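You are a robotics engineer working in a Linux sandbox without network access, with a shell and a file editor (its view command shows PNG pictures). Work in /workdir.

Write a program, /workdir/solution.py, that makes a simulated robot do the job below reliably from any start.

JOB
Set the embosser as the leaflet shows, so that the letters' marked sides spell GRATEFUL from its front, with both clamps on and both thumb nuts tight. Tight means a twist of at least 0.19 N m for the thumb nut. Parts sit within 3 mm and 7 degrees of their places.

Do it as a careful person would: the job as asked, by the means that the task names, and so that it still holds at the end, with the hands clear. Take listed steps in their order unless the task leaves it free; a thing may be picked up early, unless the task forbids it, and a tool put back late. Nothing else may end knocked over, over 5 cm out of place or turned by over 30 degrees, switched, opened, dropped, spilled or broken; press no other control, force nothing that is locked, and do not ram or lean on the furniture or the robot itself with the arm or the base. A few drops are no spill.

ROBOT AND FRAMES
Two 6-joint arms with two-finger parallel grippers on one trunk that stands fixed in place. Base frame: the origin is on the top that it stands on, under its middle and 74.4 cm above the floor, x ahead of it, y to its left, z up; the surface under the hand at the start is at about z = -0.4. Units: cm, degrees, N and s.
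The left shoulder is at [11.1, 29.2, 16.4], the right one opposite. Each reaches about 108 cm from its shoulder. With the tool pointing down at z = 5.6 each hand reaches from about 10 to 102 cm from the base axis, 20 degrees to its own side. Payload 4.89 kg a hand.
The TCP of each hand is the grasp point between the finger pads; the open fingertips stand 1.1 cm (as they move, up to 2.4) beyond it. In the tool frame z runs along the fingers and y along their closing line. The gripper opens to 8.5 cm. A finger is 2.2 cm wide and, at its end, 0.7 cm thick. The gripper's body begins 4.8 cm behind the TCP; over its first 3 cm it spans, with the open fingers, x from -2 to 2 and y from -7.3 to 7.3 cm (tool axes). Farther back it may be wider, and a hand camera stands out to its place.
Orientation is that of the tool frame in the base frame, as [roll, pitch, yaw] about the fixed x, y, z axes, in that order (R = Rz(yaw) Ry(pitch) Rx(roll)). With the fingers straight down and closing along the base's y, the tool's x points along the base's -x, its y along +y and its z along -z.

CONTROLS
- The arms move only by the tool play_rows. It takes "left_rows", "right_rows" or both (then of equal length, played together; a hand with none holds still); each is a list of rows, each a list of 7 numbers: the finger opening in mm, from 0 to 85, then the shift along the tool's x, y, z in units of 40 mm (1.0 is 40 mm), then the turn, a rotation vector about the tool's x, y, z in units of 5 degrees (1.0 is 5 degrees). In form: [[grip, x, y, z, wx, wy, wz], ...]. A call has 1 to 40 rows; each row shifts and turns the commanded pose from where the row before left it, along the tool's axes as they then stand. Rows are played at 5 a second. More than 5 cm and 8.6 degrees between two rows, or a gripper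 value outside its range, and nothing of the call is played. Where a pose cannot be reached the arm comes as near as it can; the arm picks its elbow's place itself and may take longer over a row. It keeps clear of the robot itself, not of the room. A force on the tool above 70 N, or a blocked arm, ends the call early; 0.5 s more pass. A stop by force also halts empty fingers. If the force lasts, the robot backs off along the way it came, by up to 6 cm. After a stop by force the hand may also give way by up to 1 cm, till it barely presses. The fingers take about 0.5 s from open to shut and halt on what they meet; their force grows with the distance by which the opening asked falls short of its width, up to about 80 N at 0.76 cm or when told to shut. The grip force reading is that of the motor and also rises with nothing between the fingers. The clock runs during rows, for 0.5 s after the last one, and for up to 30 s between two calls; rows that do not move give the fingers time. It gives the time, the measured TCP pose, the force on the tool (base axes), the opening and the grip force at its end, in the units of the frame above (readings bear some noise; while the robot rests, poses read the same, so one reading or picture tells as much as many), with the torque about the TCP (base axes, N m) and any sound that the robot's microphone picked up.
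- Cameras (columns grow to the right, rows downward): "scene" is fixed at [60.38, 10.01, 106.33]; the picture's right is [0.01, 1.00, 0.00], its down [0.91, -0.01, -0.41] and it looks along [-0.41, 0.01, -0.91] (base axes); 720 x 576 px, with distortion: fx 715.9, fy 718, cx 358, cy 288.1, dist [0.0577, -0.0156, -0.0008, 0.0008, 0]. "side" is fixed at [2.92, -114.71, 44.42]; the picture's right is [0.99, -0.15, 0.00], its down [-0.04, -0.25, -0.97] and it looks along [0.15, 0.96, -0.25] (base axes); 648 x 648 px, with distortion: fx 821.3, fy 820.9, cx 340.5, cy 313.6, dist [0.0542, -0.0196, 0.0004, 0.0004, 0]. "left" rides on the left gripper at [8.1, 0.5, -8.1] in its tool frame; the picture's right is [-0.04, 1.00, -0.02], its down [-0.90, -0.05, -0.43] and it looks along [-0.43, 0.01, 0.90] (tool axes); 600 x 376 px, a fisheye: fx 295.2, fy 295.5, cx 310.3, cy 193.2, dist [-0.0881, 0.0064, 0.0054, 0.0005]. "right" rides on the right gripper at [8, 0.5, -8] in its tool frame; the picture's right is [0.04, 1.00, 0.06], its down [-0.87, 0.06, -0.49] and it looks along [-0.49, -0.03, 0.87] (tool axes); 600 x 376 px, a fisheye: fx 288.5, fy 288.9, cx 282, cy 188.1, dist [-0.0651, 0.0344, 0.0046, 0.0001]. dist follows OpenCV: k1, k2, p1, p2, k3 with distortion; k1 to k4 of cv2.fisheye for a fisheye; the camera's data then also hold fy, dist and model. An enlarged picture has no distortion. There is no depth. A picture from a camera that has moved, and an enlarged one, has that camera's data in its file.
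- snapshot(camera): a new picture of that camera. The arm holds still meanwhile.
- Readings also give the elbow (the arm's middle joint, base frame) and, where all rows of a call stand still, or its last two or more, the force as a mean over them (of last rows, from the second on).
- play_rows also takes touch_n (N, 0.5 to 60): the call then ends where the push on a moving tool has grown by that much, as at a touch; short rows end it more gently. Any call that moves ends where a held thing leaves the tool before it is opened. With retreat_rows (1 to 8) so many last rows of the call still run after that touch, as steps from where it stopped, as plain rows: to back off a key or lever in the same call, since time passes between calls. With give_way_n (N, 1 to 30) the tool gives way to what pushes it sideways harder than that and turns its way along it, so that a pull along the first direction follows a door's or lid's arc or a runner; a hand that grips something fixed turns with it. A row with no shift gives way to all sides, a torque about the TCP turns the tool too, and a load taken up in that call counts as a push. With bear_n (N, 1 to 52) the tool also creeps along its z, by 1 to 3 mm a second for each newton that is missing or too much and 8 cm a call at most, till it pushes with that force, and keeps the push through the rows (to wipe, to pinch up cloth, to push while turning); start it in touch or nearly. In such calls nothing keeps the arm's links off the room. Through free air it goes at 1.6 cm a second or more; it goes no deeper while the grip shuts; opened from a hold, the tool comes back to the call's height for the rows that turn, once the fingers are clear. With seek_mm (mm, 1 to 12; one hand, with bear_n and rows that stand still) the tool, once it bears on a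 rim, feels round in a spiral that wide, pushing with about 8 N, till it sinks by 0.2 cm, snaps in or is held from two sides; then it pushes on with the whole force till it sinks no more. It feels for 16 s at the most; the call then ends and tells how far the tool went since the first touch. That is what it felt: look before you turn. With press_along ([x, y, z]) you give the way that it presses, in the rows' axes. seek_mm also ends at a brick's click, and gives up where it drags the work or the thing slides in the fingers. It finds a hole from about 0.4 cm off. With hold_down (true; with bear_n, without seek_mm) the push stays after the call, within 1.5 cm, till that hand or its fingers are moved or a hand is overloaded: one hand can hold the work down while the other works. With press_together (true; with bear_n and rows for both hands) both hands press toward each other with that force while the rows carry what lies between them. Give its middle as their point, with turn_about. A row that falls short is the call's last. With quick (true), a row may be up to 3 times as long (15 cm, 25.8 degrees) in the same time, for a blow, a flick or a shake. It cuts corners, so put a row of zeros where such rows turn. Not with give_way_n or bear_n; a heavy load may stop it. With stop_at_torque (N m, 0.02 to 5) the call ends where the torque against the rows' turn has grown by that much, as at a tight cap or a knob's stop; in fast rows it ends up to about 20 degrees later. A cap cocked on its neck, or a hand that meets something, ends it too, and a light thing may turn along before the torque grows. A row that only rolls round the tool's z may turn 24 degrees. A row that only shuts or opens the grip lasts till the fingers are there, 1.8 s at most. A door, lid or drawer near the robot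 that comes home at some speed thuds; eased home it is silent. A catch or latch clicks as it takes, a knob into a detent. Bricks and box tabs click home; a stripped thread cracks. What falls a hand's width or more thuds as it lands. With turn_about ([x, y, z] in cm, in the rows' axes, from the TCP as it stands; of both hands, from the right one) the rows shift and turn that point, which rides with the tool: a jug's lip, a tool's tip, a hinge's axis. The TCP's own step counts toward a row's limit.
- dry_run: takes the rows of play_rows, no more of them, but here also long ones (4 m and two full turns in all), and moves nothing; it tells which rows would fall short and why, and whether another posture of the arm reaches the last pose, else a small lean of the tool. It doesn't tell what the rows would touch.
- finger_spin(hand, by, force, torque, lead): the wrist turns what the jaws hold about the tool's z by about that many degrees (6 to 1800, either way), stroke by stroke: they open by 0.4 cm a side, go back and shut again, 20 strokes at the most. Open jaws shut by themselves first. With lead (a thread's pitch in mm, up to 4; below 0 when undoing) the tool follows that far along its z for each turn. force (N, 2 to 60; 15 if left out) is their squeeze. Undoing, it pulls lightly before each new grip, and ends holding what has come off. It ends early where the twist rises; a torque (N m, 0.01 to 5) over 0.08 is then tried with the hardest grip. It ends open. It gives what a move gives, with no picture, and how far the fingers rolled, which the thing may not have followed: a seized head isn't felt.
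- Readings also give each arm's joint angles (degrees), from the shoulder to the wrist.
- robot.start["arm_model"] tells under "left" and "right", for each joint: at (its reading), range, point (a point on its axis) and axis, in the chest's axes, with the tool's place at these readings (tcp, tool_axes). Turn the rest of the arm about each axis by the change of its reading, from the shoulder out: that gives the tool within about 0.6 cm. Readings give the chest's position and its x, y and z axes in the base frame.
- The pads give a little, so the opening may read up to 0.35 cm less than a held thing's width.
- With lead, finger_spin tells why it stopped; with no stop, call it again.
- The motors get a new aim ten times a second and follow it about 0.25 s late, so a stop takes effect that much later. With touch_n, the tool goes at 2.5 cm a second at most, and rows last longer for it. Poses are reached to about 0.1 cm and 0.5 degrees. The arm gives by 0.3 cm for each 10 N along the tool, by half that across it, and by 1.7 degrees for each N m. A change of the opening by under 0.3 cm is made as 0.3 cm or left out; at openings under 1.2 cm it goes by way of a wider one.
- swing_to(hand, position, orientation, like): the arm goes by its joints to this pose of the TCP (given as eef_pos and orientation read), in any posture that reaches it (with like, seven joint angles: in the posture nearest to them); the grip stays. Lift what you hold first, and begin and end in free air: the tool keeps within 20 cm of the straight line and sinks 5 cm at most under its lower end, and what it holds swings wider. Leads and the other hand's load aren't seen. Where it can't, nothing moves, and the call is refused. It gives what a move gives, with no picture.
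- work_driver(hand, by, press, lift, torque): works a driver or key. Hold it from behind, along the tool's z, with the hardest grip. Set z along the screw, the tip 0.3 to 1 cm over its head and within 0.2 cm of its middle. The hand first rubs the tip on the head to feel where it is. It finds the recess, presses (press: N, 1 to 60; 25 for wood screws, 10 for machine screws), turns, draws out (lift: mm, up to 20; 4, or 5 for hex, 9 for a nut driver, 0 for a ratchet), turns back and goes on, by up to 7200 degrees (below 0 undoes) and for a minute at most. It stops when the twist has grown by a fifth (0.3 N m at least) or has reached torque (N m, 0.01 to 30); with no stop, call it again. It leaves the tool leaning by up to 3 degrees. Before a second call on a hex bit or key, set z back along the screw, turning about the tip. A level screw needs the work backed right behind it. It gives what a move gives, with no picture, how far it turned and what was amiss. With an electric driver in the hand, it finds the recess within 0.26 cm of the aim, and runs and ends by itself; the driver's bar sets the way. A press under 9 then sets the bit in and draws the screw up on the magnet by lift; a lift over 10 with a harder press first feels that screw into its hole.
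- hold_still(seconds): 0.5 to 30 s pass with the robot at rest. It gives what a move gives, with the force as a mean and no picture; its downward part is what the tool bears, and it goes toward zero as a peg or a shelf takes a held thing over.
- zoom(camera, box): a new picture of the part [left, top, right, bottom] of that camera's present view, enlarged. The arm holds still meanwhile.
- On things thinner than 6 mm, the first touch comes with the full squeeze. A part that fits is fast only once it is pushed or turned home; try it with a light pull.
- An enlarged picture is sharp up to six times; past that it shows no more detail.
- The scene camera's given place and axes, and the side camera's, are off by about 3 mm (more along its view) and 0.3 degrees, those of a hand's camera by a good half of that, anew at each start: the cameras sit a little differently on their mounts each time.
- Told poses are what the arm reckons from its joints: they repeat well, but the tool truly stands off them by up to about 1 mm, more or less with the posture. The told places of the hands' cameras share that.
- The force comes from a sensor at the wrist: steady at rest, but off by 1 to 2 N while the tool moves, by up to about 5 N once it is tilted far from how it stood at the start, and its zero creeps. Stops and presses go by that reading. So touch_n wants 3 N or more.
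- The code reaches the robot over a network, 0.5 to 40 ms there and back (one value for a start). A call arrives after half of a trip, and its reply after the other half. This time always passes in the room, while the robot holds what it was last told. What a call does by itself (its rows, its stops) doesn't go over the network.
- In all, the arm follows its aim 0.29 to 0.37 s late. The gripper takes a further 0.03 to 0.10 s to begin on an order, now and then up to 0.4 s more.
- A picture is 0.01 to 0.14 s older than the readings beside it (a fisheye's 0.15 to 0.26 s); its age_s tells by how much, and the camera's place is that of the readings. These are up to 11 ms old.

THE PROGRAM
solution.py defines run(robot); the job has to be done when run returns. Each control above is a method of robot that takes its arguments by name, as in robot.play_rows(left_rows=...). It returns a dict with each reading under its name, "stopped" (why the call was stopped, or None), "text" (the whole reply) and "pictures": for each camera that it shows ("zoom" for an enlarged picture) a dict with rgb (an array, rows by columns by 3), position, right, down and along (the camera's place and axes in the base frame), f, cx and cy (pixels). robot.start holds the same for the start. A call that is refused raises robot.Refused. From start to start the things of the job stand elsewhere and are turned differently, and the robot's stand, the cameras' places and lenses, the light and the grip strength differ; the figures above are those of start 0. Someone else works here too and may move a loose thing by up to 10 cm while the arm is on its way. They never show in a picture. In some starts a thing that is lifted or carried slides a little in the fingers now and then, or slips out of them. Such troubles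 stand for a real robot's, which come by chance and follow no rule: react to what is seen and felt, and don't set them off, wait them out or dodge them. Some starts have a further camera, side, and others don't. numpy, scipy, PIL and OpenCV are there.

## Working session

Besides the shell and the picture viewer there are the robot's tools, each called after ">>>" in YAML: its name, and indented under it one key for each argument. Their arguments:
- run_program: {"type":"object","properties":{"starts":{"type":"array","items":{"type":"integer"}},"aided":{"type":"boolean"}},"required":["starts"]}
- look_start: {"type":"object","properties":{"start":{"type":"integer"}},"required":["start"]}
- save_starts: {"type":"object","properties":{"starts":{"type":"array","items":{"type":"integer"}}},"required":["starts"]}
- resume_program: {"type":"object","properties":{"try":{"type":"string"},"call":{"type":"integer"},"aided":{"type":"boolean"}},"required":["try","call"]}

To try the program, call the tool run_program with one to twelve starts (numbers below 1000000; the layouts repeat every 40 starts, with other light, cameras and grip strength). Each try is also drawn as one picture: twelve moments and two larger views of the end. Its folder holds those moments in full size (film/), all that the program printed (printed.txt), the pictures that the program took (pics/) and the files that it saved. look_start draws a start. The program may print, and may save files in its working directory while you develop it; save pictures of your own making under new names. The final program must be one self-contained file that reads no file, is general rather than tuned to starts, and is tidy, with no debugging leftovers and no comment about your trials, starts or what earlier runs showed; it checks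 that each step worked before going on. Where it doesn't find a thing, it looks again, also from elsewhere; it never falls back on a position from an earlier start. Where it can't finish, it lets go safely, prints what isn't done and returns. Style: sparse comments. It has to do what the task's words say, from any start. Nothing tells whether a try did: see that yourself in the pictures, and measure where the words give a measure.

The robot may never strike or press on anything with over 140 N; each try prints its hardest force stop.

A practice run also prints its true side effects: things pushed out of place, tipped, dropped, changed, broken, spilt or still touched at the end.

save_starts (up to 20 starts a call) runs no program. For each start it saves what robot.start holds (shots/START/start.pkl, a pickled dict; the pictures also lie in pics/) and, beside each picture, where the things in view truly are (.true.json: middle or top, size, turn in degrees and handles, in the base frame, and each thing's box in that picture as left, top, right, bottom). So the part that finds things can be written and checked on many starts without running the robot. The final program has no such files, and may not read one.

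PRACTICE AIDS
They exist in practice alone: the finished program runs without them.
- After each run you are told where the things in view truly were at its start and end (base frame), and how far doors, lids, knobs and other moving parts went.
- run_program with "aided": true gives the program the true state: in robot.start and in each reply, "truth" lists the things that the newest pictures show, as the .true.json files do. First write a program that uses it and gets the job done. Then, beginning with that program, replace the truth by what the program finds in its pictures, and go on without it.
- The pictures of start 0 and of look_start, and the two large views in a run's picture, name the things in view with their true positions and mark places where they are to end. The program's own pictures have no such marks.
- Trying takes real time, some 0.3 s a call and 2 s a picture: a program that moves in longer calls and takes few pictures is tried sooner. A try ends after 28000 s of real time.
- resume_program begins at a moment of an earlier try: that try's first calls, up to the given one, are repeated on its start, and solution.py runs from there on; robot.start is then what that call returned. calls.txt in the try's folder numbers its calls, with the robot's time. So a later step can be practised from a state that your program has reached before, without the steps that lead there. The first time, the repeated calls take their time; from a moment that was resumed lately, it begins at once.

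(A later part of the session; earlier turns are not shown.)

```bash
cd /workdir && cat src/48_hand.py src/50_arm.py src/60_grasp.py src/65_ground.py
```

```text
# ---------------------------------------------------------------- the gripper, in the tool's frame

BODY_BOXES = [((-2, -7, -8), (2, 7, -3.8)), ((-4, -4.5, -18), (4, 4.5, -8.6)), ((6.3, -1.3, -11.6), (9.7, 1.8, -8.6))]


def tip_reach(opening):
    """How far the fingertips stand beyond the TCP."""
    return np.interp(opening, [0, 1.9, 3, 4, 6, 8.5], [2.36, 2.42, 2.35, 2.25, 1.87, 1.1])


@functools.cache
def hand_boxes(opening):
    """Pads, their backings, knuckles, body and camera."""
    half, tip = opening / 2, tip_reach(opening)
    finger = np.array([((-1.1, half, tip - 3.75), (1.1, half + 0.7, tip)),
                       ((-0.75, half + 0.6, tip - 4.5), (0.75, half + 1.35, tip - 0.6)),
                       ((-1.4, half + 0.2, -3.8), (1.4, half + 3.2, tip - 3.8))])
    return np.array([np.sort(box * [1, side, 1], 0) for box in finger for side in (1, -1)] + BODY_BOXES)


def pad_shape(opening):
    """The lines of the wide open pads that show clearly in the hand's camera."""
    half, lines = opening / 2 + 0.01, []
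    for side in (-1, 1):
        strip = [(0.125, -2.58), (0.665, -2.58), (0.665, 0.835), (0.125, 0.835)]
        lines += outline([(1.1, side * (half + y), z) for y, z in strip])
        lines += [[(x, side * half, 1.145) for x in (-0.8, 0.8)], [(-1.065, side * half, z) for z in (-2.4, 0.7)]]
    return Shape(1.0, lines=lines)


def finger_shape(opening):
    return Shape(1.0, hand_boxes(opening)[:4] + [[-0.08, -0.03, -0.08], [0.08, 0.03, 0.08]])


def clearance(tool, opening, points):
    """The least distance between the hand and the points."""
    local = apply(invert(tool), points).T[:, None]
    low, high = hand_boxes(opening).transpose(1, 2, 0)[..., None]
    return np.maximum(low - local, local - high).max(0).min(initial=9.0)


def lowest(tool, opening):
    """The height of the hand's lowest corner."""
    return tool[2, 3] + (hand_boxes(opening) * tool[2, :3]).min(1).sum(1).min()


# ---------------------------------------------------------------- arms

class Arm:
    """One arm with its gripper and hand camera."""

    FOLD_LIMIT = 15.9   # least distance from shoulder to wrist
    SPIN_LIMIT = 168.0
    HIGH = 38.0         # above everything on the bench

    def __init__(self, robot, side):
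        self.robot, self.side = robot, side
        self.mirror = 1.0 if side == "left" else -1.0
        start = robot.start
        model = start["arm_model"][side]
        joints = np.array(model["point"]) + start["chest position"]
        axes = np.array(model["axis"])
        self.base = joints[0]
        self.upper = np.linalg.norm(np.cross(joints[3] - joints[1], axes[1]))
        self.fore = np.linalg.norm(np.cross(joints[4] - joints[3], axes[1]))
        self.offset = (joints[5] - joints[0]) @ axes[1]
        self.knuckle = abs((joints[6] - joints[5]) @ axes[5])
        self.length = abs((np.array(model["tcp"]) - model["point"][5]) @ axes[6])
        self.read(start)
        self.aim = self.pose
        self.opening = min(self.width, 8.5)
        self.lens = View(start["pictures"][side])
        self.mount = invert(self.pose) @ self.lens.pose
        self.fix, self.fix_share = np.eye(4), 0.5
        self.calibrate(self.lens)

    def read(self, reply):
        def value(name):
            return reply[f"{self.side}_{name}"]
        axes = Rotation.from_euler("xyz", value("orientation"), degrees=True).as_matrix()
        self.pose = frame(axes, value("eef_pos"))
        self.force = np.array(value("ft_force"))
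        self.torque = np.array(value("ft_torque"))
        self.width = value("gripper_width")
        self.reply = reply
        return reply

    @property
    def holding(self):
        return self.width > self.opening + 0.15

    def twist(self, point):
        """The torque on the tool about the upright axis through the point, in N m."""
        return self.torque[2] + np.cross(self.pose[:3, 3] - point, self.force)[2] / 100

    # kinematics

    def posture(self, position, axis):
        """The arm's plane (along, across), its second wrist axis and the wrist's place from the shoulder."""
        hub = position - self.length * axis - self.base
        radius = max(np.hypot(hub[0], hub[1]), abs(self.offset) + 0.01)
        along = toward(heading(hub) - np.degrees(np.arcsin(self.offset / radius)))
        across = np.cross(UP, along)
        knuckle = unit(np.cross(axis, across))
        return along, across, knuckle, hub - self.knuckle * knuckle - self.offset * across

    def spin_of(self, pose):
        knuckle = self.posture(pose[:3, 3], pose[:3, 2])[2]
        return self.mirror * heading(-knuckle @ pose[:3, :2])

    def pose_from(self, position, axis, spin):
        knuckle = self.posture(position, axis)[2]
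        axes = np.stack([-knuckle, np.cross(knuckle, axis), axis], 1)
        return frame(axes, position) @ turn(z=-self.mirror * spin)

    def rooms(self, position, axis):
        """How much farther the arm could fold, and how much farther it could stretch."""
        along, _, _, wrist = self.posture(position, axis)
        span = np.linalg.norm(wrist)
        return min(span - self.FOLD_LIMIT, wrist @ along - 3.0), self.upper + self.fore - 1.5 - span

    def reach_room(self, pose):
        """How far the pose lies inside the arm's range; negative if outside."""
        return min(*self.rooms(pose[:3, 3], pose[:3, 2]), (self.SPIN_LIMIT - abs(self.spin_of(pose))) / 3)

    def in_range(self, position, axis, spin):
        """The pose, moved toward or away from the arm's base as far as the arm needs."""
        for _ in range(200):
            fold, stretch = self.rooms(position, axis)
            if min(fold, stretch) > -0.2:
                break
            outward = toward(heading(position - self.length * axis - self.base))
            position = position + 0.2 * np.sign(stretch - fold) * outward
        return self.pose_from(position, axis, spin)

    def displaced(self, pose, step):
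        return self.in_range(pose[:3, 3] + step, pose[:3, 2], self.spin_of(pose))

    def hull(self, pose):
        """Low and outlying points of the gripper's body, the camera and the wrist."""
        _, across, knuckle, _ = self.posture(pose[:3, 3], pose[:3, 2])
        joints = pose[:3, 3] - np.cumsum([self.length * pose[:3, 2], self.knuckle * knuckle, self.offset * across], 0)
        balls = joints[:, None] + corners([(-4, -4, -7), (4, 4, -7)])
        return np.concatenate([*balls, *(apply(pose, corners(box)) for box in BODY_BOXES)])

    # paths

    def path(self, start, goal, step=4.0):
        """Poses along a straight line, bent to stay within the range of the arm and its wrist."""
        spins = self.spin_of(start), self.spin_of(goal)
        count = int(max(np.linalg.norm(goal[:3, 3] - start[:3, 3]) / step, abs(spins[1] - spins[0]) / 7)) + 1
        return [self.in_range((1 - t) * start[:3, 3] + t * goal[:3, 3], unit((1 - t) * start[:3, 2] + t * goal[:3, 2]),
                              (1 - t) * spins[0] + t * spins[1]) for t in np.arange(1, count) / count] + [goal]

    def route(self, goals, step=4.0):
        poses = [self.aim]
        for goal in goals:
            if pose_gap(poses[-1], goal) > 0.001:
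                poses += self.path(poses[-1], goal, step)
        return poses[1:]

    def rows(self, poses, longest=4.8, widest=8.2):
        rows, here = [], self.aim
        for pose in poses:
            change = invert(here) @ pose
            swing = turn_of(change)
            count = int(max(np.linalg.norm(change[:3, 3]) / longest, np.linalg.norm(swing) / widest)) + 1
            for i in range(count):
                step = turn(*(-swing * i / count))[:3, :3] @ change[:3, 3] / count
                rows.append([10.0 * self.opening, *(step / 4).tolist(), *(swing / count / 5).tolist()])
            here = pose
        return rows

    def still(self, count):
        return [[10.0 * self.opening, 0, 0, 0, 0, 0, 0]] * count

    def ways_to(self, goal, height):
        """Waypoints up to the height, across and down; to and from behind the base they go round, high up."""
        ends = [pose[:3, 3] - self.base for pose in (self.aim, goal)]
        bearings = [60 * self.mirror + wrap(heading(end) - 60 * self.mirror) for end in ends]
        far = max(np.abs(bearings)) > 122
        height = self.HIGH if far else height
        first, last = (self.displaced(pose, max(height - pose[2, 3], 0) * UP) for pose in (self.aim, goal))
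        between = []
        if far:
            polar = np.array([[bearing, np.clip(np.hypot(*end[:2]), 30, 50), pose[2, 3], self.spin_of(pose)]
                              for bearing, end, pose in zip(bearings, ends, (first, last))])
            for t in np.linspace(0, 1, int(abs(bearings[1] - bearings[0]) / 15) + 2)[1:-1]:
                bearing, radius, z, spin = (1 - t) * polar[0] + t * polar[1]
                axis = unit((1 - t) * first[:3, 2] + t * last[:3, 2])
                between.append(self.in_range(self.base * [1, 1, 0] + radius * toward(bearing) + z * UP, axis, spin))
        yield [first, *between, last, goal]
        across = between or self.path(first, last)
        for swerve in ([10, 0, 0], [15, 0, 15]):
            middles = between or [across[len(across) // 2]]
            yield [first, *(self.displaced(middle, swerve) for middle in middles), last, goal]

    def passes(self, way):
        """Whether the robot itself finds the way in reach and clear of its own body."""
        poses = self.route(way)
        rows = self.rows(poses[::-(len(poses) // 36 + 1)][::-1], 100, 100)
        if not rows:
            return True
        try:
            answer = self.robot.dry_run(**{f"{self.side}_rows": rows})["text"]
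        except self.robot.Refused:
            return False
        if "fall short" in answer: note('dry', len(rows), answer.replace('hand would fall short', '').replace('the arm would', '')[:130])  #DEV
        return "fall short" not in answer

    def reaches(self, goal):
        return self.reach_room(goal) > 0.3 and any(map(self.passes, self.ways_to(goal, goal[2, 3] + 6)))

    # moves

    def play(self, poses, pause=3, **options):
        """Runs through the poses; tells why the arm stopped early, if it did."""
        line = [self.aim, *poses]
        rows = self.rows(poses) + self.still(pause)
        for i in range(0, len(rows), 40):
            stopped = self.read(self.robot.play_rows(**{f"{self.side}_rows": rows[i:i + 40]}, **options))["stopped"]
            if stopped:
                self.aim = nearest_on(line, self.pose)
                if 'asked' not in stopped: note('STOP', stopped, pose_error(self.aim, self.pose), self.pose[:3, 3], [l for l in self.reply['text'].split('\n') if not l.startswith(('left_', 'right_', 'chest', 'stopped')) and 'allow' not in l])  #DEV
                return stopped
        self.aim = line[-1]
        if pose_gap(self.aim, self.pose) > 0.8 + 0.01 * level_gap(line[0][:3, 3], line[-1][:3, 3]):
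            note('GAP', pose_error(self.aim, self.pose), [l for l in self.reply['text'].split('\n') if not l.startswith(('left_', 'right_', 'chest'))])  #DEV
            self.aim = self.pose
            return "it fell short"
        return None

    def move(self, *goals, step=4.5):
        stopped = self.play(self.route(goals, step))
        if stopped:
            raise Trouble(f"the {self.side} arm did not get there: {stopped}")
        # Rows are relative, so the reckoned aim is drawn toward the readings to keep it from drifting.
        error = pose_error(self.aim, self.pose)
        if np.linalg.norm(error) > 0.2: note('resync', error)  #DEV
        weight = 1.0 if np.linalg.norm(error[:3]) > 0.08 else 0.5
        self.aim = self.aim @ shift(*weight * error[:3]) @ turn(*0.8 * error[3:])

    def go(self, goal, height, step=4.5):
        ways = (way for level in (height, min(height, goal[2, 3] + 6)) for way in self.ways_to(goal, level))
        way = next(filter(self.passes, ways), None)
        if way is None:
            raise Trouble(f"the {self.side} arm finds no way")
        self.move(*way, step=step)

    def rise(self, distance, step=4.5):
        self.move(self.displaced(self.aim, distance * UP), step=step)

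    def feel(self, goals, force, step=0.4):
        """Moves through the goals until the tool touches something; tells whether it did."""
        return self.play(self.route(goals, step), 2, touch_n=force) is not None

    def grip(self, opening):
        self.opening = float(np.clip(opening, 0.0, 8.5))
        self.play([], 3)

    def park(self):
        rest = self.pose_from(self.base * [1, 1, 0] + 48 * toward(125 * self.mirror) + self.HIGH * UP, -UP, 0.0)
        if pose_gap(rest, self.aim) > 1:
            self.go(rest, self.HIGH)

    # camera

    def calibrate(self, view):
        """Corrects the camera's told place by where the view shows the open fingers."""
        changes = nudges((-0.25, 0, 0.25), (-0.25, 0, 0.25), (-0.3, 0.3))
        seen, share = best_fit([view], pad_shape(self.width), self.pose, view.pose, changes, [0.2, 0.2, 0.4, 0, 0, 0.2])
        if share > self.fix_share:
            self.fix, self.fix_share = invert(self.mount) @ invert(seen) @ view.pose, share
        note('CAL', self.side, share, self.fix[:3, 3], turn_of(self.fix))  #DEV

    def viewpoints(self, target, distance, yaw, lean):
        """Poses from which the camera sees the target, each with how far it is off the wished yaw and lean."""
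        ahead = self.mount[:3, 3] + distance * turn(y=-18)[:3, 2]
        for swing, tip in itertools.product(range(-90, 91, 30), range(-20, 41, 10)):
            pose = pointing_down(target, yaw + swing, tip) @ shift(*-ahead)
            if self.reach_room(pose) > 0.5:
                yield abs(swing) + abs(tip - lean), pose

    def snapshot(self):
        return View(self.robot.snapshot(camera=self.side)["pictures"][self.side], self.fix)

    def zoom(self, point, radius):
        camera = self.pose @ self.mount @ self.fix
        return zoom_on(self.robot, self.side, self.lens, camera, point, radius, self.fix)


def zoom_on(robot, name, lens, camera, point, radius, fix=np.eye(4)):
    """An enlarged picture of a ball round the point."""
    middle = lens.project(point, camera)
    half = np.clip(lens.focal * np.arctan(radius / np.linalg.norm(camera[:3, 3] - point)), 40, min(lens.size) / 2)
    middle = np.clip(middle, half, lens.size - half)
    box = [int(round(v)) for v in (*(middle - half), *(middle + half))]
    return View(robot.zoom(camera=name, box=box)["pictures"]["zoom"], fix)


# ---------------------------------------------------------------- grasps

@dataclass(eq=False)
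class Grasp:
    hold: np.ndarray    # the tool's pose in the part's frame
    width: float
    opening: float
    cost: float


def handles(kind, scale):
    """Where a part can be gripped: frames with y along the closing line, and the half sizes of a box there."""
    if kind == "nut":
        found = [([0, 0, NUT_HEIGHT / 2], yaw, [0.7, NUT_RADIUS, 0.5]) for yaw in range(0, 180, 15)]
    elif kind == "clamp":
        found = [([(BLOCK_START + BLOCK_END) / 2, 0, 1.1], 0, [0.72, HALF_DEPTH, 1.1]),
                 ([1.4, 0, 0.5], 0, [1.1, HALF_DEPTH, 0.5]), ([1.4, 0, 0.5], 90, [HALF_DEPTH, 2.6, 0.5])]
    else:
        half, middle = WIDTHS[kind] / 2, LETTER_HEIGHT / 2
        found = [([0, 0, middle], 0, [half, HALF_DEPTH, middle]), ([0, 0, middle], 90, [HALF_DEPTH, half, middle])]
    return [(shift(*scale * np.array(at)) @ turn(z=yaw), scale * np.array(half)) for at, yaw, half in found]


def pad_places(handle, half, axes, ground):
    """Tool poses with these axes in which the pads cover enough of the handle, each with a cost, the firmest first."""
    face = level_grid([0, 0, 0], half[0] - 0.06, half[2] - 0.06, 0.1)[..., [0, 2, 1]].reshape(-1, 3)
    face = face @ handle[:3, :3].T @ axes
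    level = unit(np.cross(UP, axes[:, 1]))
    upward = np.cross(axes[:, 1], level)
    found = []
    for offset, height in itertools.product(np.arange(-1.5, 1.51, 0.15), (0.3, 0.5, 0.8, 1.15, 1.5, 1.8)):
        rise = ground + height + 1.1 * abs(axes[2, 0]) + (half[1] + 1) * abs(axes[2, 1]) - handle[2, 3]
        tips = offset * level + rise / upward[2] * upward
        local = face - tips @ axes
        area = 0.01 * np.sum((np.abs(local[:, 0]) < 1.1) & (local[:, 2] < 0))
        if area > 0.4:
            origin = handle[:3, 3] + tips - tip_reach(2 * half[1]) * axes[:, 2]
            found.append((0.2 * abs(offset) - np.log(area), frame(axes, origin)))
    return sorted(found, key=lambda entry: entry[0])


def grasps(part, places, obstacles, lean, suits):
    """For each handle, either way round, the best grasp that keeps the hand off the obstacles and that suits."""
    for (place, half), sign in itertools.product(places, (1, -1)):
        handle, width = part.pose @ place, 2 * half[1]
        across = sign * handle[:3, 1]
        if abs(across[2]) > 0.65:
            continue
        level = unit(np.cross(UP, across))
        axes = np.stack([level, across, np.cross(level, across)], 1) @ turn(y=lean)[:3, :3]
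        found = []
        for cost, tool in pad_places(handle, half, axes, part.points[:, 2].min()):
            hold = invert(part.pose) @ tool
            if len(found) < 4 and suits(hold, width):
                for spare in (0.9, 0.6, 0.4):
                    room = clearance(tool, width + spare, obstacles)
                    if room > 0.1:
                        found.append(Grasp(hold, width, width + spare,
                                           cost + 0.3 / spare + 0.08 / min(room, 1.0) + 4 * abs(across[2])))
                        break
        if found:
            yield min(found, key=lambda grasp: grasp.cost)


# ---------------------------------------------------------------- the table top

class Ground:
    """A map of the table round the rail: the trays, the bare spots, and how tall other things may be."""

    STEP = 0.3
    ROW, JAR, LEAFLET = 4.5, 11.0, 27.0     # heights allowed for the work, for small things and for wide ones

    def __init__(self, view, rail, scale):
        self.level = rail[2, 3] - RAIL_HEIGHT * scale
        self.grid = level_grid([*rail[:2, 3], self.level + TRAY_FLOOR], 45, 70, self.STEP)
        pixels = view.project(self.grid)
        tone, shown = sample(view.tone(1.0), pixels), view.inside(pixels)
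        beyond_rail = (np.abs(apply(invert(rail), self.grid)[..., :2]) - scale * (RAIL_HALF + [2.2, 0])).max(2)
        tone = tone - np.percentile(tone[(beyond_rail > 1) & (beyond_rail < 5)], 70, 0)
        slope = np.hypot(*np.gradient(cv2.GaussianBlur(tone, (0, 0), 0.7), axis=(0, 1))).max(2)
        busy = (slope - cv2.blur(slope, (9, 9)) > 0.012) | (tone.min(2) < -0.6) | (np.ptp(tone, 2) > 0.15) | ~shown
        self.bare = self.STEP * ndimage.distance_transform_edt(~busy & (beyond_rail > 0))

        labels = ndimage.label(shown & (tone.max(2) < -0.55))[0]
        yellow = tone @ YELLOW
        low, trays = beyond_rail < 0, []
        for label in np.flatnonzero(np.bincount(labels.ravel())[1:] > 40 / self.STEP ** 2) + 1:
            patch = ndimage.binary_fill_holes(labels == label)
            specks = self.grid[ndimage.binary_erosion(patch) & (yellow > np.median(yellow[patch]) + 0.2)]
            if len(specks) > 15:
                patch &= np.linalg.norm(self.grid - np.median(specks, 0), axis=2) < 18
                trays.append((len(specks), self.grid[patch].mean(0)))
                low |= patch
        self.trays = [place for _, place in sorted(trays, key=lambda tray: -tray[0])]

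        tall = busy & (self.STEP * ndimage.distance_transform_edt(~low) > 2.2)
        grown = self.STEP * ndimage.distance_transform_edt(~tall) < 3.5
        depth = self.STEP * ndimage.distance_transform_edt(grown) - 3.0
        self.tops = self.level + np.where(depth > 0, np.clip(6 + 1.7 * depth, self.JAR, self.LEAFLET), self.ROW * low)

    def cells(self, points):
        index = np.rint((points - self.grid[0, 0])[..., :2] / self.STEP).astype(int)
        return tuple(np.clip(index, 0, np.subtract(self.bare.shape, 1)).T)

    def headroom(self, points):
        return (points[:, 2] - self.tops[self.cells(points)]).min()

    def spots(self, start, end):
        """Bare places near the way from one point to another, the handiest first."""
        way = sum(np.linalg.norm(self.grid - point, axis=2) for point in (start, end))
        merit = np.where(self.bare > 3.5, 4 * np.minimum(self.bare, 8) - way, -1e3 - way)
        return [np.array([*self.grid[i, j, :2], self.level])
                for i, j in peaks(merit, 3 / self.STEP, 4) if self.bare[i, j] > 3.5]
```

```bash
cd /workdir && cat src/70_bench.py src/75_plan.py
```

```text
# ---------------------------------------------------------------- what is where

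@dataclass(eq=False)
class Slot:
    name: str
    kind: str
    x: float
    z: float = 0.0
    yaw: float = 0.0
    seen: np.ndarray = None     # the pose, in the rail's frame, of the part that was seen in it
    tight: bool = False

    @property
    def done(self):
        return self.seen is not None and (self.kind != "nut" or self.tight)


def list_slots():
    """The places to fill, in the leaflet's order."""
    row = STUD_X - BLOCK_END
    widths = np.array([WIDTHS[letter] for letter in WORD])
    gap = (2 * row - widths.sum()) / (len(WORD) + 1)
    middles = np.cumsum(widths + gap) - widths / 2 - row
    return [Slot("left clamp", "clamp", -STUD_X),
            *(Slot(f"letter {letter}", letter, x) for letter, x in zip(WORD, middles)),
            Slot("right clamp", "clamp", STUD_X, yaw=180),
            Slot("left thumb nut", "nut", -STUD_X, TONGUE_HEIGHT),
            Slot("right thumb nut", "nut", STUD_X, TONGUE_HEIGHT)]


class Bench:
    """Keeps track of the rail and the parts by looking."""

    FIELD = 12.0    # half the side of the square that one wide picture covers

    def __init__(self, robot):
        self.robot = robot
        self.arms = [Arm(robot, side) for side in ("left", "right")]
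        self.slots = list_slots()
        self.loose = []
        self.strays = []    # (kind, place) of parts that went missing there
        self.bumps = []     # points at which the fingers met something unseen
        self.active = self.finder = self.ground = self.rail = self.scale = None

    @property
    def table(self):
        return self.rail[2, 3] - RAIL_HEIGHT * self.scale

    def seat(self, slot):
        return self.rail @ shift(slot.x * self.scale, 0, slot.z * self.scale) @ turn(z=slot.yaw)

    def seated(self):
        return [self.finder.part(slot.kind, self.rail @ slot.seen) for slot in self.slots if slot.seen is not None]

    def neighbours(self, place):
        return [part for part in self.loose + self.seated() if 0.8 < np.linalg.norm(part.middle - place) < 11]

    def screens(self, arm, place):
        """The fingers and the parts round a place, which may hide what is there."""
        return [(finger_shape(arm.width), arm.pose), *((part.shape, part.pose) for part in self.neighbours(place))]

    def obstacles(self, place, but=None):
        """Points on the rail and on the parts round a place."""
        top = level_grid([0, 0, 0], *self.scale * RAIL_HALF, 0.5).reshape(-1, 3)
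        points = np.concatenate([apply(self.rail, rail_shape(self.scale).points), apply(self.rail, top), *self.bumps,
                                 *(part.points for part in self.neighbours(place) if part is not but)])
        return points[np.linalg.norm(points - place, axis=1) < 6.5 + 1.5 * np.maximum(points[:, 2] - place[2], 0)]

    def near_rail(self, point, margin=0.0):
        return bool(np.all(np.abs(apply(invert(self.rail), point)[:2]) < self.scale * RAIL_HALF + margin))

    def risk(self, arm, pose):
        """How deep the hand or wrist may reach into other things; infinite if it would meet the table."""
        hull = arm.hull(pose)
        return np.inf if hull[:, 2].min() < self.table + 1.5 else max(1.0 - self.ground.headroom(hull), 0.0)

    # taking pictures

    def use(self, arm):
        for other in self.arms:
            if other is not arm:
                other.park()
        self.active = arm

    def overview(self):
        self.use(None)
        return View(self.robot.snapshot(camera="scene")["pictures"]["scene"])

    def sweep(self):
        """Pictures from each hand, high over its side of the bench."""
        for arm in self.arms:
            self.use(arm)
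            for bearing in (-55, -15, 25, 65):
                place = arm.base * [1, 1, 0] + 40 * toward(bearing * arm.mirror) + arm.HIGH * UP
                arm.go(arm.pose_from(place, -UP, 0.0), arm.HIGH)
                yield arm.snapshot()

    def arms_for(self, place):
        return sorted(self.arms, key=lambda arm: abs(level_gap(arm.base, place) - 45) - 12 * (arm is self.active))

    def picture(self, arms, target, distance, radius, yaw=None, lean=0.0):
        """An enlarged picture of the target by the first of the arms that can get one, or None."""
        for arm in arms:
            options = arm.viewpoints(target, distance, heading(arm.base - target) if yaw is None else yaw, lean)
            rated = sorted(((off + 15 * self.risk(arm, pose), pose) for off, pose in options), key=lambda entry: entry[0])
            for pose in [pose for cost, pose in rated[:6] + rated[6:30:4] if cost < np.inf]:
                self.use(arm)
                if arm.reaches(pose):
                    arm.opening = 8.5
                    arm.go(pose, self.table + (13 if level_gap(arm.pose[:3, 3], pose[:3, 3]) < 25 else 25))
                    if arm.fix_share < 0.88:
                        arm.calibrate(arm.snapshot())
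                    return arm.zoom(target, radius)
        return None

    # the rail

    def survey(self):
        overview = self.overview()
        for view in itertools.chain([overview], self.sweep()):
            for middle, direction in stripe_places(view, [42, 0, RAIL_HEIGHT - 0.4], 45, 110)[:4]:
                score, self.rail, self.scale = match_rail(view, middle, direction)
                note('rail', score, self.rail[:3, 3], heading(self.rail[:3, 0]), self.scale)  #DEV
                if score > 0.14:
                    self.ground = Ground(view, self.rail, self.scale)
                    self.measure()
                    return
        raise Trouble("the embosser was not found")

    def measure(self):
        arms = self.arms_for(self.rail[:3, 3])
        views = [self.picture(arms, apply(self.rail, [end * STUD_X * self.scale, 0, 0]), 19, 6.0,
                              heading(-self.rail[:3, 1])) for end in (-1, 1)]
        if None in views:
            raise Trouble("no hand gets near the embosser")
        self.rail, self.scale = measure_rail(views, self.rail, self.scale)
        self.finder = Finder(self.scale)
        note('RAIL', self.active.side, self.rail[:3, 3], heading(self.rail[:3, 0]), self.scale)  #DEV
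        keep('cal', rail=self.rail, scale=self.scale)  #DEV

    def drift(self, view, slot, screens):
        """The small move that takes the reckoned rail to where the view shows it at the slot."""
        pose, share = best_fit([view], rail_shape(self.scale), self.rail, self.seat(slot), nudges(ys=(-0.13, 0, 0.13)),
                               [0.1, 0.1, 0.1, 0, 0, 0.2], screens)
        drift = pose @ invert(self.rail)
        note('  drift', pose_error(self.seat(slot), drift @ self.seat(slot)) * [1, 1, 1, 5, 5, 5], share)  #DEV
        return drift if share > 0.5 and pose_gap(self.seat(slot), drift @ self.seat(slot)) < 0.5 else np.eye(4)

    def check(self, view, slot):
        """Whether the view shows the right part sitting in the slot; the slot is marked accordingly."""
        seat = self.seat(slot)
        part = self.finder.part(slot.kind, shift(z=0.45 * (slot.kind == "nut" and not slot.tight)) @ seat)
        screens = self.screens(self.active, part.middle)
        drift = self.drift(view, slot, screens + [(part.shape, part.pose)])
        screens.append((rail_shape(self.scale), drift @ self.rail))
        if slot.kind == "nut":
            changes, spread = nudges(zs=(-0.45, -0.2, 0, 0.2, 0.45)), [0.03, 0.03, 0.3, 0, 0, 0]
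        else:
            changes, spread = nudges((-0.3, -0.15, 0, 0.15, 0.3)), [0.2, 0.1, 0, 0, 0, 2]
        part = replace(part, pose=drift @ part.pose).fitted([view], changes, spread, screens, self.rail[:3, :3])
        error = pose_error(drift @ seat, part.pose)
        likeness = self.finder.likeness(view, part, screens) if slot.kind in WIDTHS else 1.0
        keep('seat', view=view, part=part, tool=self.active.pose, width=self.active.width)  #DEV
        note('SEAT', slot.name, (error * [1, 1, 1, 5, 5, 5])[[0, 1, 2, 5]], part.score, likeness, self.active.reply['time'])  #DEV
        sits = part.score > 0.55 and (likeness or 0.0) > 0.75 and np.hypot(*error[:2]) < 0.3
        slot.seen = invert(drift @ self.rail) @ part.pose if sits else None
        slot.tight = slot.tight and sits and error[2] < 0.3
        if not sits:
            self.strays.append((slot.kind, part.middle))
        return sits

    def review(self):
        """Looks along the rail whether every part is still in its slot."""
        for x in (-8.0, 0.0, 8.0):
            slots = [slot for slot in self.slots if slot.seen is not None and -4 <= slot.x - x < 4]
            if slots:
                target = apply(self.rail, [x * self.scale, 0, 2.0])
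                view = self.picture(self.arms_for(target), target, 19, 5.5, heading(-self.rail[:3, 1]))
                if view is None:
                    raise Trouble("no hand gets near the embosser")
                for slot in slots:
                    self.check(view, slot)

    # the loose parts

    def take_stock(self, view, place):
        """Replaces what is known of the upright parts round the place by what the view shows."""
        floor = np.array([*place[:2], self.table + TRAY_FLOOR])
        keep('stock', view=view, floor=floor)  #DEV
        certain = self.seated() + [part for part in self.loose if part.inspected]
        found = []
        for part in self.finder.standing(view, floor, self.FIELD):
            raised = part.slid_to(self.rail[2, 3], view.eye)
            part = raised if self.near_rail(raised.middle) else part
            if not repeats(part, certain):
                found.append(part)
        for part in [part for part in self.loose if not part.inspected]:
            same = [new for new in found if new.kind == part.kind]
            if np.abs(part.middle - floor).max() < self.FIELD - 2 and view.inside(view.project(part.middle), 80):
                self.forget(part, missing=not repeats(part, same))
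            elif part.overlaps(found) or repeats(part, same) and same[0].score > part.score - 0.15:
                self.forget(part, missing=False)
        self.loose += [part for part in found if not repeats(part, self.loose)]
        note('stock', place[:2], ' '.join(f'{p.kind}:{r:.2f}/{p.score:.2f}' for r, p in self.finder.rated if p in found), '|', ' '.join(f'{p.kind}:{r:.2f}/{p.score:.2f}' for r, p in self.finder.rated if r > (.82 if p.kind in WIDTHS else .55) and p.score > .35 and not p.overlaps(found + certain)))  #DEV

    def forget(self, part, missing):
        self.loose.remove(part)
        if missing:
            self.strays.append((part.kind, part.middle))

    def look(self, place, arm=None):
        target = np.array([*place[:2], self.table + 2])
        view = self.picture(sorted(self.arms_for(place), key=lambda other: other is not arm), target, 44, self.FIELD + 1)
        if view is not None:
            self.take_stock(view, target)

    def circle(self, target, distance, radius):
        """Slanting views of the target from all round."""
        arms = self.arms_for(target)
        views = [self.picture(arms, target, distance, radius, heading(arms[0].base - target) + yaw, -20)
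                 for yaw in (-135, -45, 45, 135)]
        for view in views: keep('circle', view=view, target=target, radius=radius) if view else None  #DEV
        return [view for view in views if view is not None]

    def inspect(self, place, kind):
        """Looks for a part that may have toppled or landed on something round the place."""
        known = self.loose + self.seated()
        floor = np.array([*place[:2], self.table + TRAY_FLOOR])
        views = self.circle(floor + UP, 34, self.FIELD - 1)
        rises = np.arange(-0.45, 4.2 if self.near_rail(place, 10) else 0.7, 0.15)
        guesses = self.finder.lying(views, kind, floor, self.FIELD - 2, rises, known) if len(views) > 1 else []
        tried = []
        for guess in guesses:
            if guess.score < 0.4 or guess.overlaps(tried):
                continue
            tried.append(guess)
            views = self.circle(guess.middle, 22, guess.shape.radius + 2)
            floor = np.array([*guess.middle[:2], guess.points[:, 2].min()])
            kinds = {kind} | {other for other, _ in self.strays if {kind, other} <= set(WIDTHS) and self.lacks(other)}
            parts = [part for other in kinds if len(views) > 1
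                     for part in self.finder.lying(views, other, floor, 1.2, np.arange(-0.75, 0.8, 0.15), known)]
            part = max(parts, key=lambda part: part.score, default=None)
            if part is not None and part.score > 0.55:
                note('FOUND', part.kind, part.score, part.middle, part.pose[2, :3], part.points[:, 2].min() - self.table)  #DEV
                if part.kind == "nut" and part.pose[2, 2] < 0:
                    part.pose = flipped_nut(part.pose, self.scale)
                self.loose.append(replace(part, inspected=True))
                if part.kind == kind:
                    return

    def lacks(self, kind):
        needed = sum(slot.kind == kind and slot.seen is None for slot in self.slots)
        return sum(part.kind == kind for part in self.loose) < needed

    def searches(self, kind):
        """Ever wider looks for a part, one at each turn."""
        for place in self.ground.trays:
            yield self.look(place)
        self.ground = Ground(self.overview(), self.rail, self.scale)
        last = [place for other, place in self.strays if other == kind][-1:]
        grid = apply(self.rail, level_grid([0, -3, 0], 51, 17, 17).reshape(-1, 3))
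        places = self.ground.trays + sorted(grid, key=lambda place: level_gap(place, (last or [self.rail[:3, 3]])[0]))
        for place in last + places:
            yield self.look(place)
        for place in last + places[:10]:
            yield self.inspect(place, kind)

    def find(self, kind):
        """The loose parts of the kind. One that went missing is looked for first, as it may lie in the way."""
        for stray in [stray for stray in self.strays[::-1] if stray[0] == kind][:2]:
            if self.lacks(kind):
                self.look(stray[1])
            if self.lacks(kind):
                self.inspect(stray[1], kind)
        for _ in itertools.chain([None], self.searches(kind)):
            parts = [part for part in self.loose if part.kind == kind]
            if parts:
                self.strays = [stray for stray in self.strays if stray[0] != kind]
                return [part for part in parts if self.near_rail(part.middle)] or parts
        raise Lost(f"no loose {kind} was found")

    def close_look(self, arm, part):
        """The part as it is seen from just above it."""
        view, screens = arm.zoom(part.middle, part.shape.radius + 1.2), self.screens(arm, part.middle)
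        screens.append((rail_shape(self.scale), self.rail))
        keep('close', view=view, part=part, tool=arm.pose, width=arm.width)  #DEV
        changes = nudges((-0.3, 0, 0.3), (-0.3, 0, 0.3))
        close = part.fitted([view], changes, [0.3, 0.3, 0 if part.inspected else 0.3, 0, 0, 4], screens)
        note('  close', part.kind, pose_error(part.pose, close.pose), 'z', close.pose[2, 3] - self.table, close.score, self.finder.likeness(view, close, screens))  #DEV
        if not part.inspected:
            levels = [self.rail[2, 3]] if self.near_rail(close.middle) else [self.table, self.table + TRAY_FLOOR]
            level = min(levels, key=lambda z: abs(z - close.pose[2, 3] - 0.05))
            if abs(level - close.pose[2, 3]) < 0.4:
                close = close.slid_to(level, view.eye).fitted([view], nudges(), [0.1, 0.1, 0, 0, 0, 2], screens)
        if close.score < (0.45 if part.inspected else 0.58) or pose_gap(close.pose, part.pose) > 1.5:
            self.forget(part, missing=True)
            raise Trouble("the part is no longer where it was seen")
        return close


# ---------------------------------------------------------------- planning

@dataclass(eq=False)
class Plan:
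    arm: Arm
    part: Part
    grasp: Grasp
    goal: np.ndarray    # where the part is to go
    cost: float = 0.0

    @property
    def tools(self):
        return self.part.pose @ self.grasp.hold, self.goal @ self.grasp.hold


class Planner:
    """Chooses the arm and the grasp."""

    LEANS = (0, 12, 24, -12, 36, -24)
    ROLLING_LEANS = (0, 15, 30, 45, 60, -15, -30)

    def __init__(self, bench):
        self.bench = bench

    def strain(self, arm, tool):
        """A cost for being near the end of the arm's range or near other things."""
        room = arm.reach_room(tool)
        return np.inf if room < 0.6 else 1.0 / room + 0.5 * self.bench.risk(arm, tool)

    def first_workable(self, plans):
        """The first plan that the robot itself finds in reach."""
        verdicts = {}

        def reached(arm, tool):
            key = arm.side, tool.round(2).tobytes()
            if key not in verdicts:
                self.bench.use(arm)
                verdicts[key] = len(verdicts) < 60 and arm.reaches(tool)
            return verdicts[key]

        return next((plan for plan in plans if all(reached(plan.arm, tool) for tool in plan.tools)), None)

    def to_slot(self, part, slot, lean, obstacles):
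        """Grasps in which an upright part goes into its slot, with the fingers across the channel, and that goal."""
        bench = self.bench
        seat = bench.seat(slot)
        there = bench.obstacles(apply(seat, part.shape.middle), part)
        places = [place for place in handles(part.kind, bench.scale) if slot.kind == "nut" or place[0][1, 1] > 0.9]

        def goals(hold):
            return [seat @ turn(z=side - heading(hold[:3, 1])) for side in (90, -90)] if slot.kind == "nut" else [seat]

        def suits(hold, width):
            tool = goals(hold)[0] @ hold
            return lean_of(tool) < 46 and all(clearance(tool, width + spare, there) > 0.17 for spare in (-0.1, 0.7))

        return [(grasp, goal) for grasp in grasps(part, places, obstacles, lean, suits) for goal in goals(grasp.hold)]

    def direct(self, parts, slot):
        """Plans that take one of the parts straight to the slot, the plainest first."""
        bench = self.bench
        for lean in self.LEANS:
            plans = [Plan(arm, part, grasp, goal) for part in parts if part.rolls == 0
                     for grasp, goal in self.to_slot(part, slot, lean, bench.obstacles(part.middle))
                     for arm in bench.arms]
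            for plan in plans:
                plan.cost = (plan.grasp.cost + sum(self.strain(plan.arm, tool) for tool in plan.tools)
                             + 0.4 * (plan.arm is not bench.active))
            yield from cheapest(plans, lambda plan: (plan.arm, plan.part), 4)

    def detours(self, parts, slot):
        """Plans that set a part down on a bare spot, rolled or turned so that it can be taken better from there."""
        bench = self.bench
        bench.ground = Ground(bench.overview(), bench.rail, bench.scale)
        model = bench.finder.part(slot.kind, bench.seat(slot))
        finals = [Plan(arm, model, grasp, goal, grasp.cost + abs(lean) / 15) for lean in self.LEANS
                  for grasp, goal in self.to_slot(model, slot, lean, np.zeros((0, 3)))[:2] for arm in bench.arms]
        finals = [plan for plan in finals if self.strain(plan.arm, plan.tools[1]) < np.inf and plan.arm.reaches(plan.tools[1])]
        plans = []
        for part in parts:
            spots = bench.ground.spots(part.middle, model.middle)
            note('spots', *spots, 'finals', len(finals))  #DEV
            for rest, rolls in rests(part.kind):
                if rolls <= part.rolls:
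                    goals = [resting(part.shape, rest, spot, yaw) for spot in spots for yaw in range(0, 360, 30)]
                    prospects = [6 * rolls + self.prospect(goal, rolls, finals) for goal in goals]
                    plans += self.set_downs(part, rest, list(zip(goals, prospects)))
        yield from cheapest(plans, lambda plan: (plan.arm, plan.grasp), 4)

    def prospect(self, pose, rolls, finals):
        """The cost of taking a part further from this pose."""
        if rolls == 0:
            upright = pose if pose[2, 2] > 0 else flipped_nut(pose, self.bench.scale)
            return min((plan.cost + self.strain(plan.arm, upright @ plan.grasp.hold) for plan in finals), default=np.inf)
        tool = pointing_down(pose[:3, 3] + 2.5 * UP, heading(pose[:3, 2 if rolls == 1 else 1]), -30)
        return min(self.strain(arm, tool) for arm in self.bench.arms)

    def set_downs(self, part, rest, goals):
        """Plans that take the part to the goals, which all have it lie the same way up."""
        bench = self.bench
        sample_goal = resting(part.shape, rest, [0, 0, 0], 0)

        def suits(hold, width):
            tool = sample_goal @ hold
            return lean_of(tool) < 64 and tool[2, 0] > -0.58 and lowest(tool, width) > 0.25

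        plans = []
        for lean in self.ROLLING_LEANS:
            for grasp in grasps(part, handles(part.kind, bench.scale), bench.obstacles(part.middle), lean, suits):
                leaning = (abs(lean) + lean_of(sample_goal @ grasp.hold)) / 40
                for arm in bench.arms:
                    cost = grasp.cost + leaning + self.strain(arm, part.pose @ grasp.hold)
                    plans += [Plan(arm, part, grasp, goal, cost + prospect + self.strain(arm, goal @ grasp.hold))
                              for goal, prospect in goals if cost + prospect < np.inf]
        return plans

    def stroke(self, slot):
        """An arm and an arc of tool poses, clockwise from above, over which its fingers can turn the slot's nut."""
        bench = self.bench
        nut = bench.finder.part("nut", bench.seat(slot))
        obstacles = bench.obstacles(nut.middle)
        arcs = []
        for lean, arm in itertools.product(self.LEANS, bench.arms):
            for grasp in grasps(nut, handles("nut", bench.scale)[:1], obstacles, lean, lambda hold, width: True):
                poses = [nut.pose @ turn(z=angle) @ grasp.hold for angle in range(40, -41, -8)]
                strains = [self.strain(arm, pose) if clearance(pose, grasp.width + 0.6, obstacles) > 0.12 else np.inf
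                           for pose in poses]
                for usable, run in itertools.groupby(zip(strains, poses), lambda entry: entry[0] < np.inf):
                    costs, arc = zip(*run)
                    if usable and len(arc) > 4:
                        cost = grasp.cost + abs(lean) / 15 + max(costs) + 0.4 * (arm is not bench.active)
                        arcs.append((cost - 2 * np.log(len(arc)), arm, arc))
        for _, arm, arc in sorted(arcs, key=lambda entry: entry[0]):
            bench.use(arm)
            for piece in (arc, arc[:len(arc) // 2 + 1], arc[len(arc) // 2:]):
                if len(piece) > 4 and arm.reaches(piece[0]) and arm.reaches(piece[-1]):
                    return arm, piece
        raise Trouble("no hand can turn the nut")


def cheapest(plans, group, count):
    """The feasible plans by rising cost, no more than so many of each group."""
    taken = Counter()
    for plan in sorted(plans, key=lambda plan: plan.cost):
        taken[group(plan)] += 1
        if plan.cost < np.inf and taken[group(plan)] <= count:
            yield plan
```

```bash
cd /workdir && cat src/80_job.py
```

```text
# ---------------------------------------------------------------- the job

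class Job:
    SQUEEZE = 0.6   # how far short of a part's width the fingers are sent
    TWIST = 0.3     # N m, with a margin over what counts as tight
    ROUNDS = 14     # tries at one slot, regrasps included

    def __init__(self, robot):
        self.bench = Bench(robot)
        self.planner = Planner(self.bench)
        self.held = None    # the plan of the part that was taken up and not yet let go

    # taking and leaving

    def pick(self, plan):
        bench, arm, grasp = self.bench, plan.arm, plan.grasp
        bench.use(arm)
        arm.opening = grasp.opening
        arm.go(shift(z=4) @ plan.tools[0], bench.table + 25)
        known, plan.part = plan.part, bench.close_look(arm, plan.part)
        arm.move(shift(z=2.8) @ plan.tools[0])
        if arm.feel(plan.tools[:1], 5):
            fingers = apply(arm.pose, finger_shape(arm.opening).points)
            bench.bumps.append(fingers[fingers[:, 2] < fingers[:, 2].min() + 0.15])
            bench.forget(known, missing=True)
            raise Trouble("the fingers met something beside the part")
        bench.bumps = []
        bench.forget(known, missing=False)
        self.held = plan
        arm.grip(grasp.width - self.SQUEEZE)
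        note('  grip', plan.part.middle, heading(plan.part.pose[:3, 0]), arm.width, grasp.width, arm.force, arm.reply[arm.side + '_finger_force'])  #DEV
        grasp.hold = invert(plan.part.pose) @ arm.pose
        if not arm.holding or abs(arm.width - grasp.width) > 0.35:
            raise Trouble("the fingers did not close on the part")

    def carry(self, plan, pose):
        """Lifts the part just clear of what lies on its way and takes it to the pose."""
        ground, arm = self.bench.ground, plan.arm
        way = np.linspace(plan.part.middle, pose[:3, 3], 40)[:, None] + corners([(-2, -2, 0), (2, 2, 0)])
        top = np.clip(ground.tops[ground.cells(way.reshape(-1, 3))].max() - ground.level, ground.ROW, ground.JAR)
        hang = np.linalg.norm(plan.part.shape.middle - plan.grasp.hold[:3, 3]) + 1.5
        note('  carry top', top)  #DEV
        arm.go(pose @ plan.grasp.hold, self.bench.table + top + hang + 0.9, 2.5)

    def measure_hold(self, plan, view, standing=None):
        """Looks how the part sits in the fingers now; standing gives its height, if that is known."""
        bench, arm = self.bench, plan.arm
        if not arm.holding:
            raise Trouble("the part slipped out of the fingers")
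        part = replace(plan.part, pose=arm.pose @ invert(plan.grasp.hold))
        screens = bench.screens(arm, part.middle) + [(rail_shape(bench.scale), bench.rail)]
        keep('held', view=view, part=part, tool=arm.pose, width=arm.width)  #DEV
        axes = turn(z=heading(arm.pose[:3, 1]) - 90)[:3, :3]
        spread = [0.15, 0.1, 0.15, 0.5, 3, 1]
        slides = np.arange(-0.3, 0.31, 0.15)
        if standing is not None:
            part.pose[2, 3], spread[2] = standing, 0
        seen = part.fitted([view], nudges(slides), spread, screens, axes)
        if seen.score < 0.72 and standing is None:
            changes = [step @ turn(y=tilt) for step in nudges(2 * slides, zs=(-1, -0.5, 0)) for tilt in range(-24, 25, 12)]
            seen = max(seen, part.fitted([view], changes, spread, screens, axes), key=lambda fit: fit.score + 0.05 * (fit is seen))
        note('  held', pose_error(part.pose, seen.pose) * [1, 1, 1, 5, 5, 5], seen.score, bench.finder.likeness(view, seen, screens), arm.width)  #DEV
        if seen.score < 0.5:
            raise Trouble("the part has shifted too far in the fingers")
        plan.grasp.hold = invert(seen.pose) @ arm.pose
        return seen

    def release(self, arm):
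        arm.grip(arm.width + 0.6)
        self.held = None
        arm.rise(4, 1.5)

    def set_down(self, plan, pose):
        """Lowers the part at the pose until it touches, and lets it go."""
        arm = plan.arm
        if pose_gap(arm.aim, pose @ plan.grasp.hold) > 1.5:
            self.carry(plan, shift(z=2) @ pose)
        touched = arm.feel([shift(z=-0.6) @ pose @ plan.grasp.hold], 4, 0.25)
        note('  set down', touched, pose_error(pose, arm.pose @ invert(plan.grasp.hold)), arm.force)  #DEV
        self.bench.strays.append((plan.part.kind, apply(pose, plan.part.shape.middle)))
        self.release(arm)

    # filling a slot

    def insert(self, plan, slot):
        bench, arm, grasp = self.bench, plan.arm, plan.grasp
        axes = bench.rail[:3, :3]
        letter = slot.kind in WIDTHS
        # A part comes down a little to the right of the row; a clamp moves over as soon as it is beside the row.
        aside = 0.35 if letter or slot.yaw else 0.0
        over_row = (FACE_HEIGHT - slot.z) * bench.scale + 0.5
        over_stud = (STUD_HEIGHT - slot.z) * bench.scale + 0.25
        thread = 0.45 * bench.scale if slot.kind == "nut" else 0.0
        goal = plan.goal

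        def at(x, y, z):
            return shift(*axes @ [x, y, z]) @ goal

        def offset():
            return ((arm.pose @ invert(grasp.hold))[:3, 3] - goal[:3, 3]) @ axes

        self.carry(plan, at(aside, 0, over_row + 0.6))
        for x, y in ((0, 0), (0, 0), (0.12, 0), (-0.12, 0), (0, 0.12), (0, -0.12), (0.25, 0)):
            middle = apply(goal, plan.part.shape.middle)
            view = arm.zoom(middle + 1.5 * UP, plan.part.shape.radius + 2.5)
            part = self.measure_hold(plan, view)
            goal = bench.drift(view, slot, bench.screens(arm, middle) + [(part.shape, part.pose)]) @ plan.goal
            if clearance(goal @ grasp.hold, arm.width + 0.3, bench.obstacles(middle)) < -0.1 \
                    or self.planner.strain(arm, goal @ grasp.hold) == np.inf and pose_gap(at(*offset()), part.pose) > 1:
                raise Trouble("the part has shifted too far in the fingers")
            arm.move(at(aside + x, y, over_row) @ grasp.hold)
            way = [(aside + x, y, over_stud), (aside * letter + x, y, over_stud), (aside * letter + x, y, thread - 0.6)]
            touched = arm.feel([at(*step) @ grasp.hold for step in way], 6 if letter else 4, 0.25)
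            note('  down', touched, offset(), arm.force)  #DEV
            if not arm.holding:
                raise Trouble("the part slipped out of the fingers")
            if offset()[2] < thread + 0.38:
                break
            arm.move(at(aside + x, y, over_row + 0.6) @ grasp.hold if offset()[2] > over_stud else
                     shift(z=over_row + 0.6 - offset()[2]) @ arm.aim, step=1.5)
        else:
            raise Trouble("the part did not go down into its place")
        if letter:
            self.measure_hold(plan, arm.zoom(middle, plan.part.shape.radius + 1.0), goal[2, 3] + 0.05)
            touched = arm.feel([shift(*-(offset()[0] + 0.1) * axes[:, 0]) @ arm.aim], 8, 0.2)
            note('  side', touched, offset(), arm.force)  #DEV
        self.release(arm)
        if not bench.check(arm.zoom(middle, plan.part.shape.radius + 2.5), slot):
            raise Trouble("the part does not sit in its place")

    def fill(self, slot):
        bench, planner = self.bench, self.planner
        parts = bench.find(slot.kind)
        likely = next(planner.direct(parts, slot), None)
        part, arm = (likely.part, likely.arm) if likely else (parts[0], None)
        if not part.inspected:
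            bench.look(part.middle, arm)
            parts = bench.find(slot.kind)
        direct = planner.first_workable(planner.direct(parts, slot))
        plan = direct or planner.first_workable(planner.detours(parts, slot))
        if plan is None:
            bench.bumps = []
            for part in parts:
                bench.forget(part, missing=True)
            raise Trouble("no hand can take the part")
        note('PLAN' if direct else 'DETOUR', slot.name, plan.arm.side, plan.grasp.hold[:3, 3], 'lean', *[lean_of(t) * np.sign(t[2, 0]) for t in plan.tools], 'open', plan.grasp.opening - plan.grasp.width, 'cost', plan.grasp.cost, plan.cost, plan.goal[:3, 3], plan.goal[2, :3])  #DEV
        self.pick(plan)
        if direct:
            self.insert(plan, slot)
        else:
            self.set_down(plan, plan.goal)

    # tightening

    def tighten(self, slot):
        bench = self.bench
        arm, arc = self.planner.stroke(slot)
        note('TURN', slot.name, arm.side, len(arc), lean_of(arc[0]))  #DEV
        nut = bench.finder.part("nut", bench.rail @ slot.seen)
        width = 2 * NUT_RADIUS * bench.scale
        arm.opening = width + 0.6
        arm.go(shift(z=3) @ arc[0], bench.table + (10 if level_gap(arm.pose[:3, 3], nut.middle) < 6 else 25))
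        screens = bench.screens(arm, nut.middle) + [(nut.shape, nut.pose)]
        drift = bench.drift(arm.zoom(nut.middle, 4.5), slot, screens)
        arc = [drift @ pose for pose in arc]
        if arm.feel(arc[:1], 5):
            raise Trouble("the fingers met something beside the nut")
        axis = apply(drift, bench.seat(slot)[:3, 3])
        for stroke in range(400 // len(arc)):
            zero = self.regrip(arm, arc, width, 0.35, axis)
            if arm.play(arc[1:], 0, stop_at_torque=0.1) or arm.twist(axis) - zero > 0.1:
                note('  seated', stroke, arm.twist(axis) - zero, arm.force, arm.width, arm.reply['time'])  #DEV
                if self.twist_home(arm, arc, width, axis):
                    slot.tight = True
                    break
        self.release(arm)
        if not bench.check(arm.zoom(nut.middle, 4.5), slot) or not slot.tight:
            raise Trouble("the nut did not get tight")

    @staticmethod
    def regrip(arm, arc, width, squeeze, axis):
        """Opens, goes back to the arc's beginning and grips the nut; gives the twist read while it was free."""
        arm.grip(width + 0.6)
        arm.play([pose for pose in arc[::-1] if pose_gap(pose, arc[0]) < pose_gap(arm.aim, arc[0]) - 0.1], 0)
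        zero = arm.twist(axis)
        arm.grip(width - squeeze)
        if arm.width < width - squeeze + 0.1:
            raise Trouble("the nut is not between the fingers")
        return zero

    def twist_home(self, arm, arc, width, axis):
        """Turns the nut in small steps with a firm grip; tells whether it got tight."""
        zero = self.regrip(arm, arc, width, 0.85, axis)
        twists = []
        for angle in np.arange(1.5, min(8 * (len(arc) - 1), 45), 1.5):
            stopped = arm.play([shift(*axis) @ turn(z=-angle) @ shift(*-axis) @ arc[0]], 2)
            twists.append(arm.twist(axis) - zero)
            if stopped or twists[-1] > self.TWIST:
                break
        note('  twists', np.array(twists), arm.force, arm.reply[arm.side + '_finger_force'])  #DEV
        return max(twists) > 0.8 * self.TWIST

    # the whole

    def back_off(self):
        """After a step that failed: puts back what is held, or notes where it fell, and lifts the hand."""
        bench, arm, plan = self.bench, self.bench.active, self.held
        if plan is not None and arm.holding:
            try:
                self.set_down(plan, plan.part.pose)
            except Trouble:
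                if arm.holding:
                    arm.feel([shift(z=bench.table + 2 - arm.aim[2, 3]) @ arm.aim], 4)
        if self.held is not None:
            behind = plan.part.middle - arm.pose[:3, 3]
            bench.strays.append((plan.part.kind, arm.pose[:3, 3] + behind * min(3.0 / np.hypot(*behind[:2] + 1e-6), 1)))
            self.release(arm)
        elif arm is not None and bench.finder is not None and arm.pose[2, 3] < bench.table + 8:
            self.release(arm)

    def work(self):
        bench = self.bench
        rounds, reviewed = Counter(), True
        while True:
            slot = next((slot for slot in bench.slots if not slot.done), None)
            name = "embosser" if bench.finder is None or not reviewed else slot.name if slot else None
            if name is None:
                return
            rounds[name] += 1
            if rounds[name] > self.ROUNDS:
                raise Lost(f"too many tries at the {name}")
            try:
                if bench.finder is None:
                    bench.survey()
                elif not reviewed:
                    bench.review()
                    reviewed = True
                elif slot.seen is None:
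                    self.fill(slot)
                else:
                    self.tighten(slot)
                    reviewed = not all(other.done for other in bench.slots)
            except Trouble as trouble:
                print(f"{name}: {trouble}")
                keep('trouble', view=bench.active.snapshot()) if bench.active else None  #DEV
                if bench.finder is not None and bench.active is not None:
                    reviewed = reviewed and not bench.near_rail(bench.active.pose[:3, 3], 4)
                self.back_off()

    def leave(self):
        self.back_off()
        for arm in self.bench.arms:
            arm.rise(max(arm.HIGH - arm.aim[2, 3], 0))


def run(robot):
    job = Job(robot)
    for step in (job.work, job.leave):
        try:
            step()
        except (Trouble, Lost, robot.Refused) as trouble:
            print(f"Stopped: {trouble}")
    missing = [slot.name for slot in job.bench.slots if not slot.done]
    print(f"Not done: {', '.join(missing)}." if missing else "The embosser is set.")
    finish(missing)  #DEV
```

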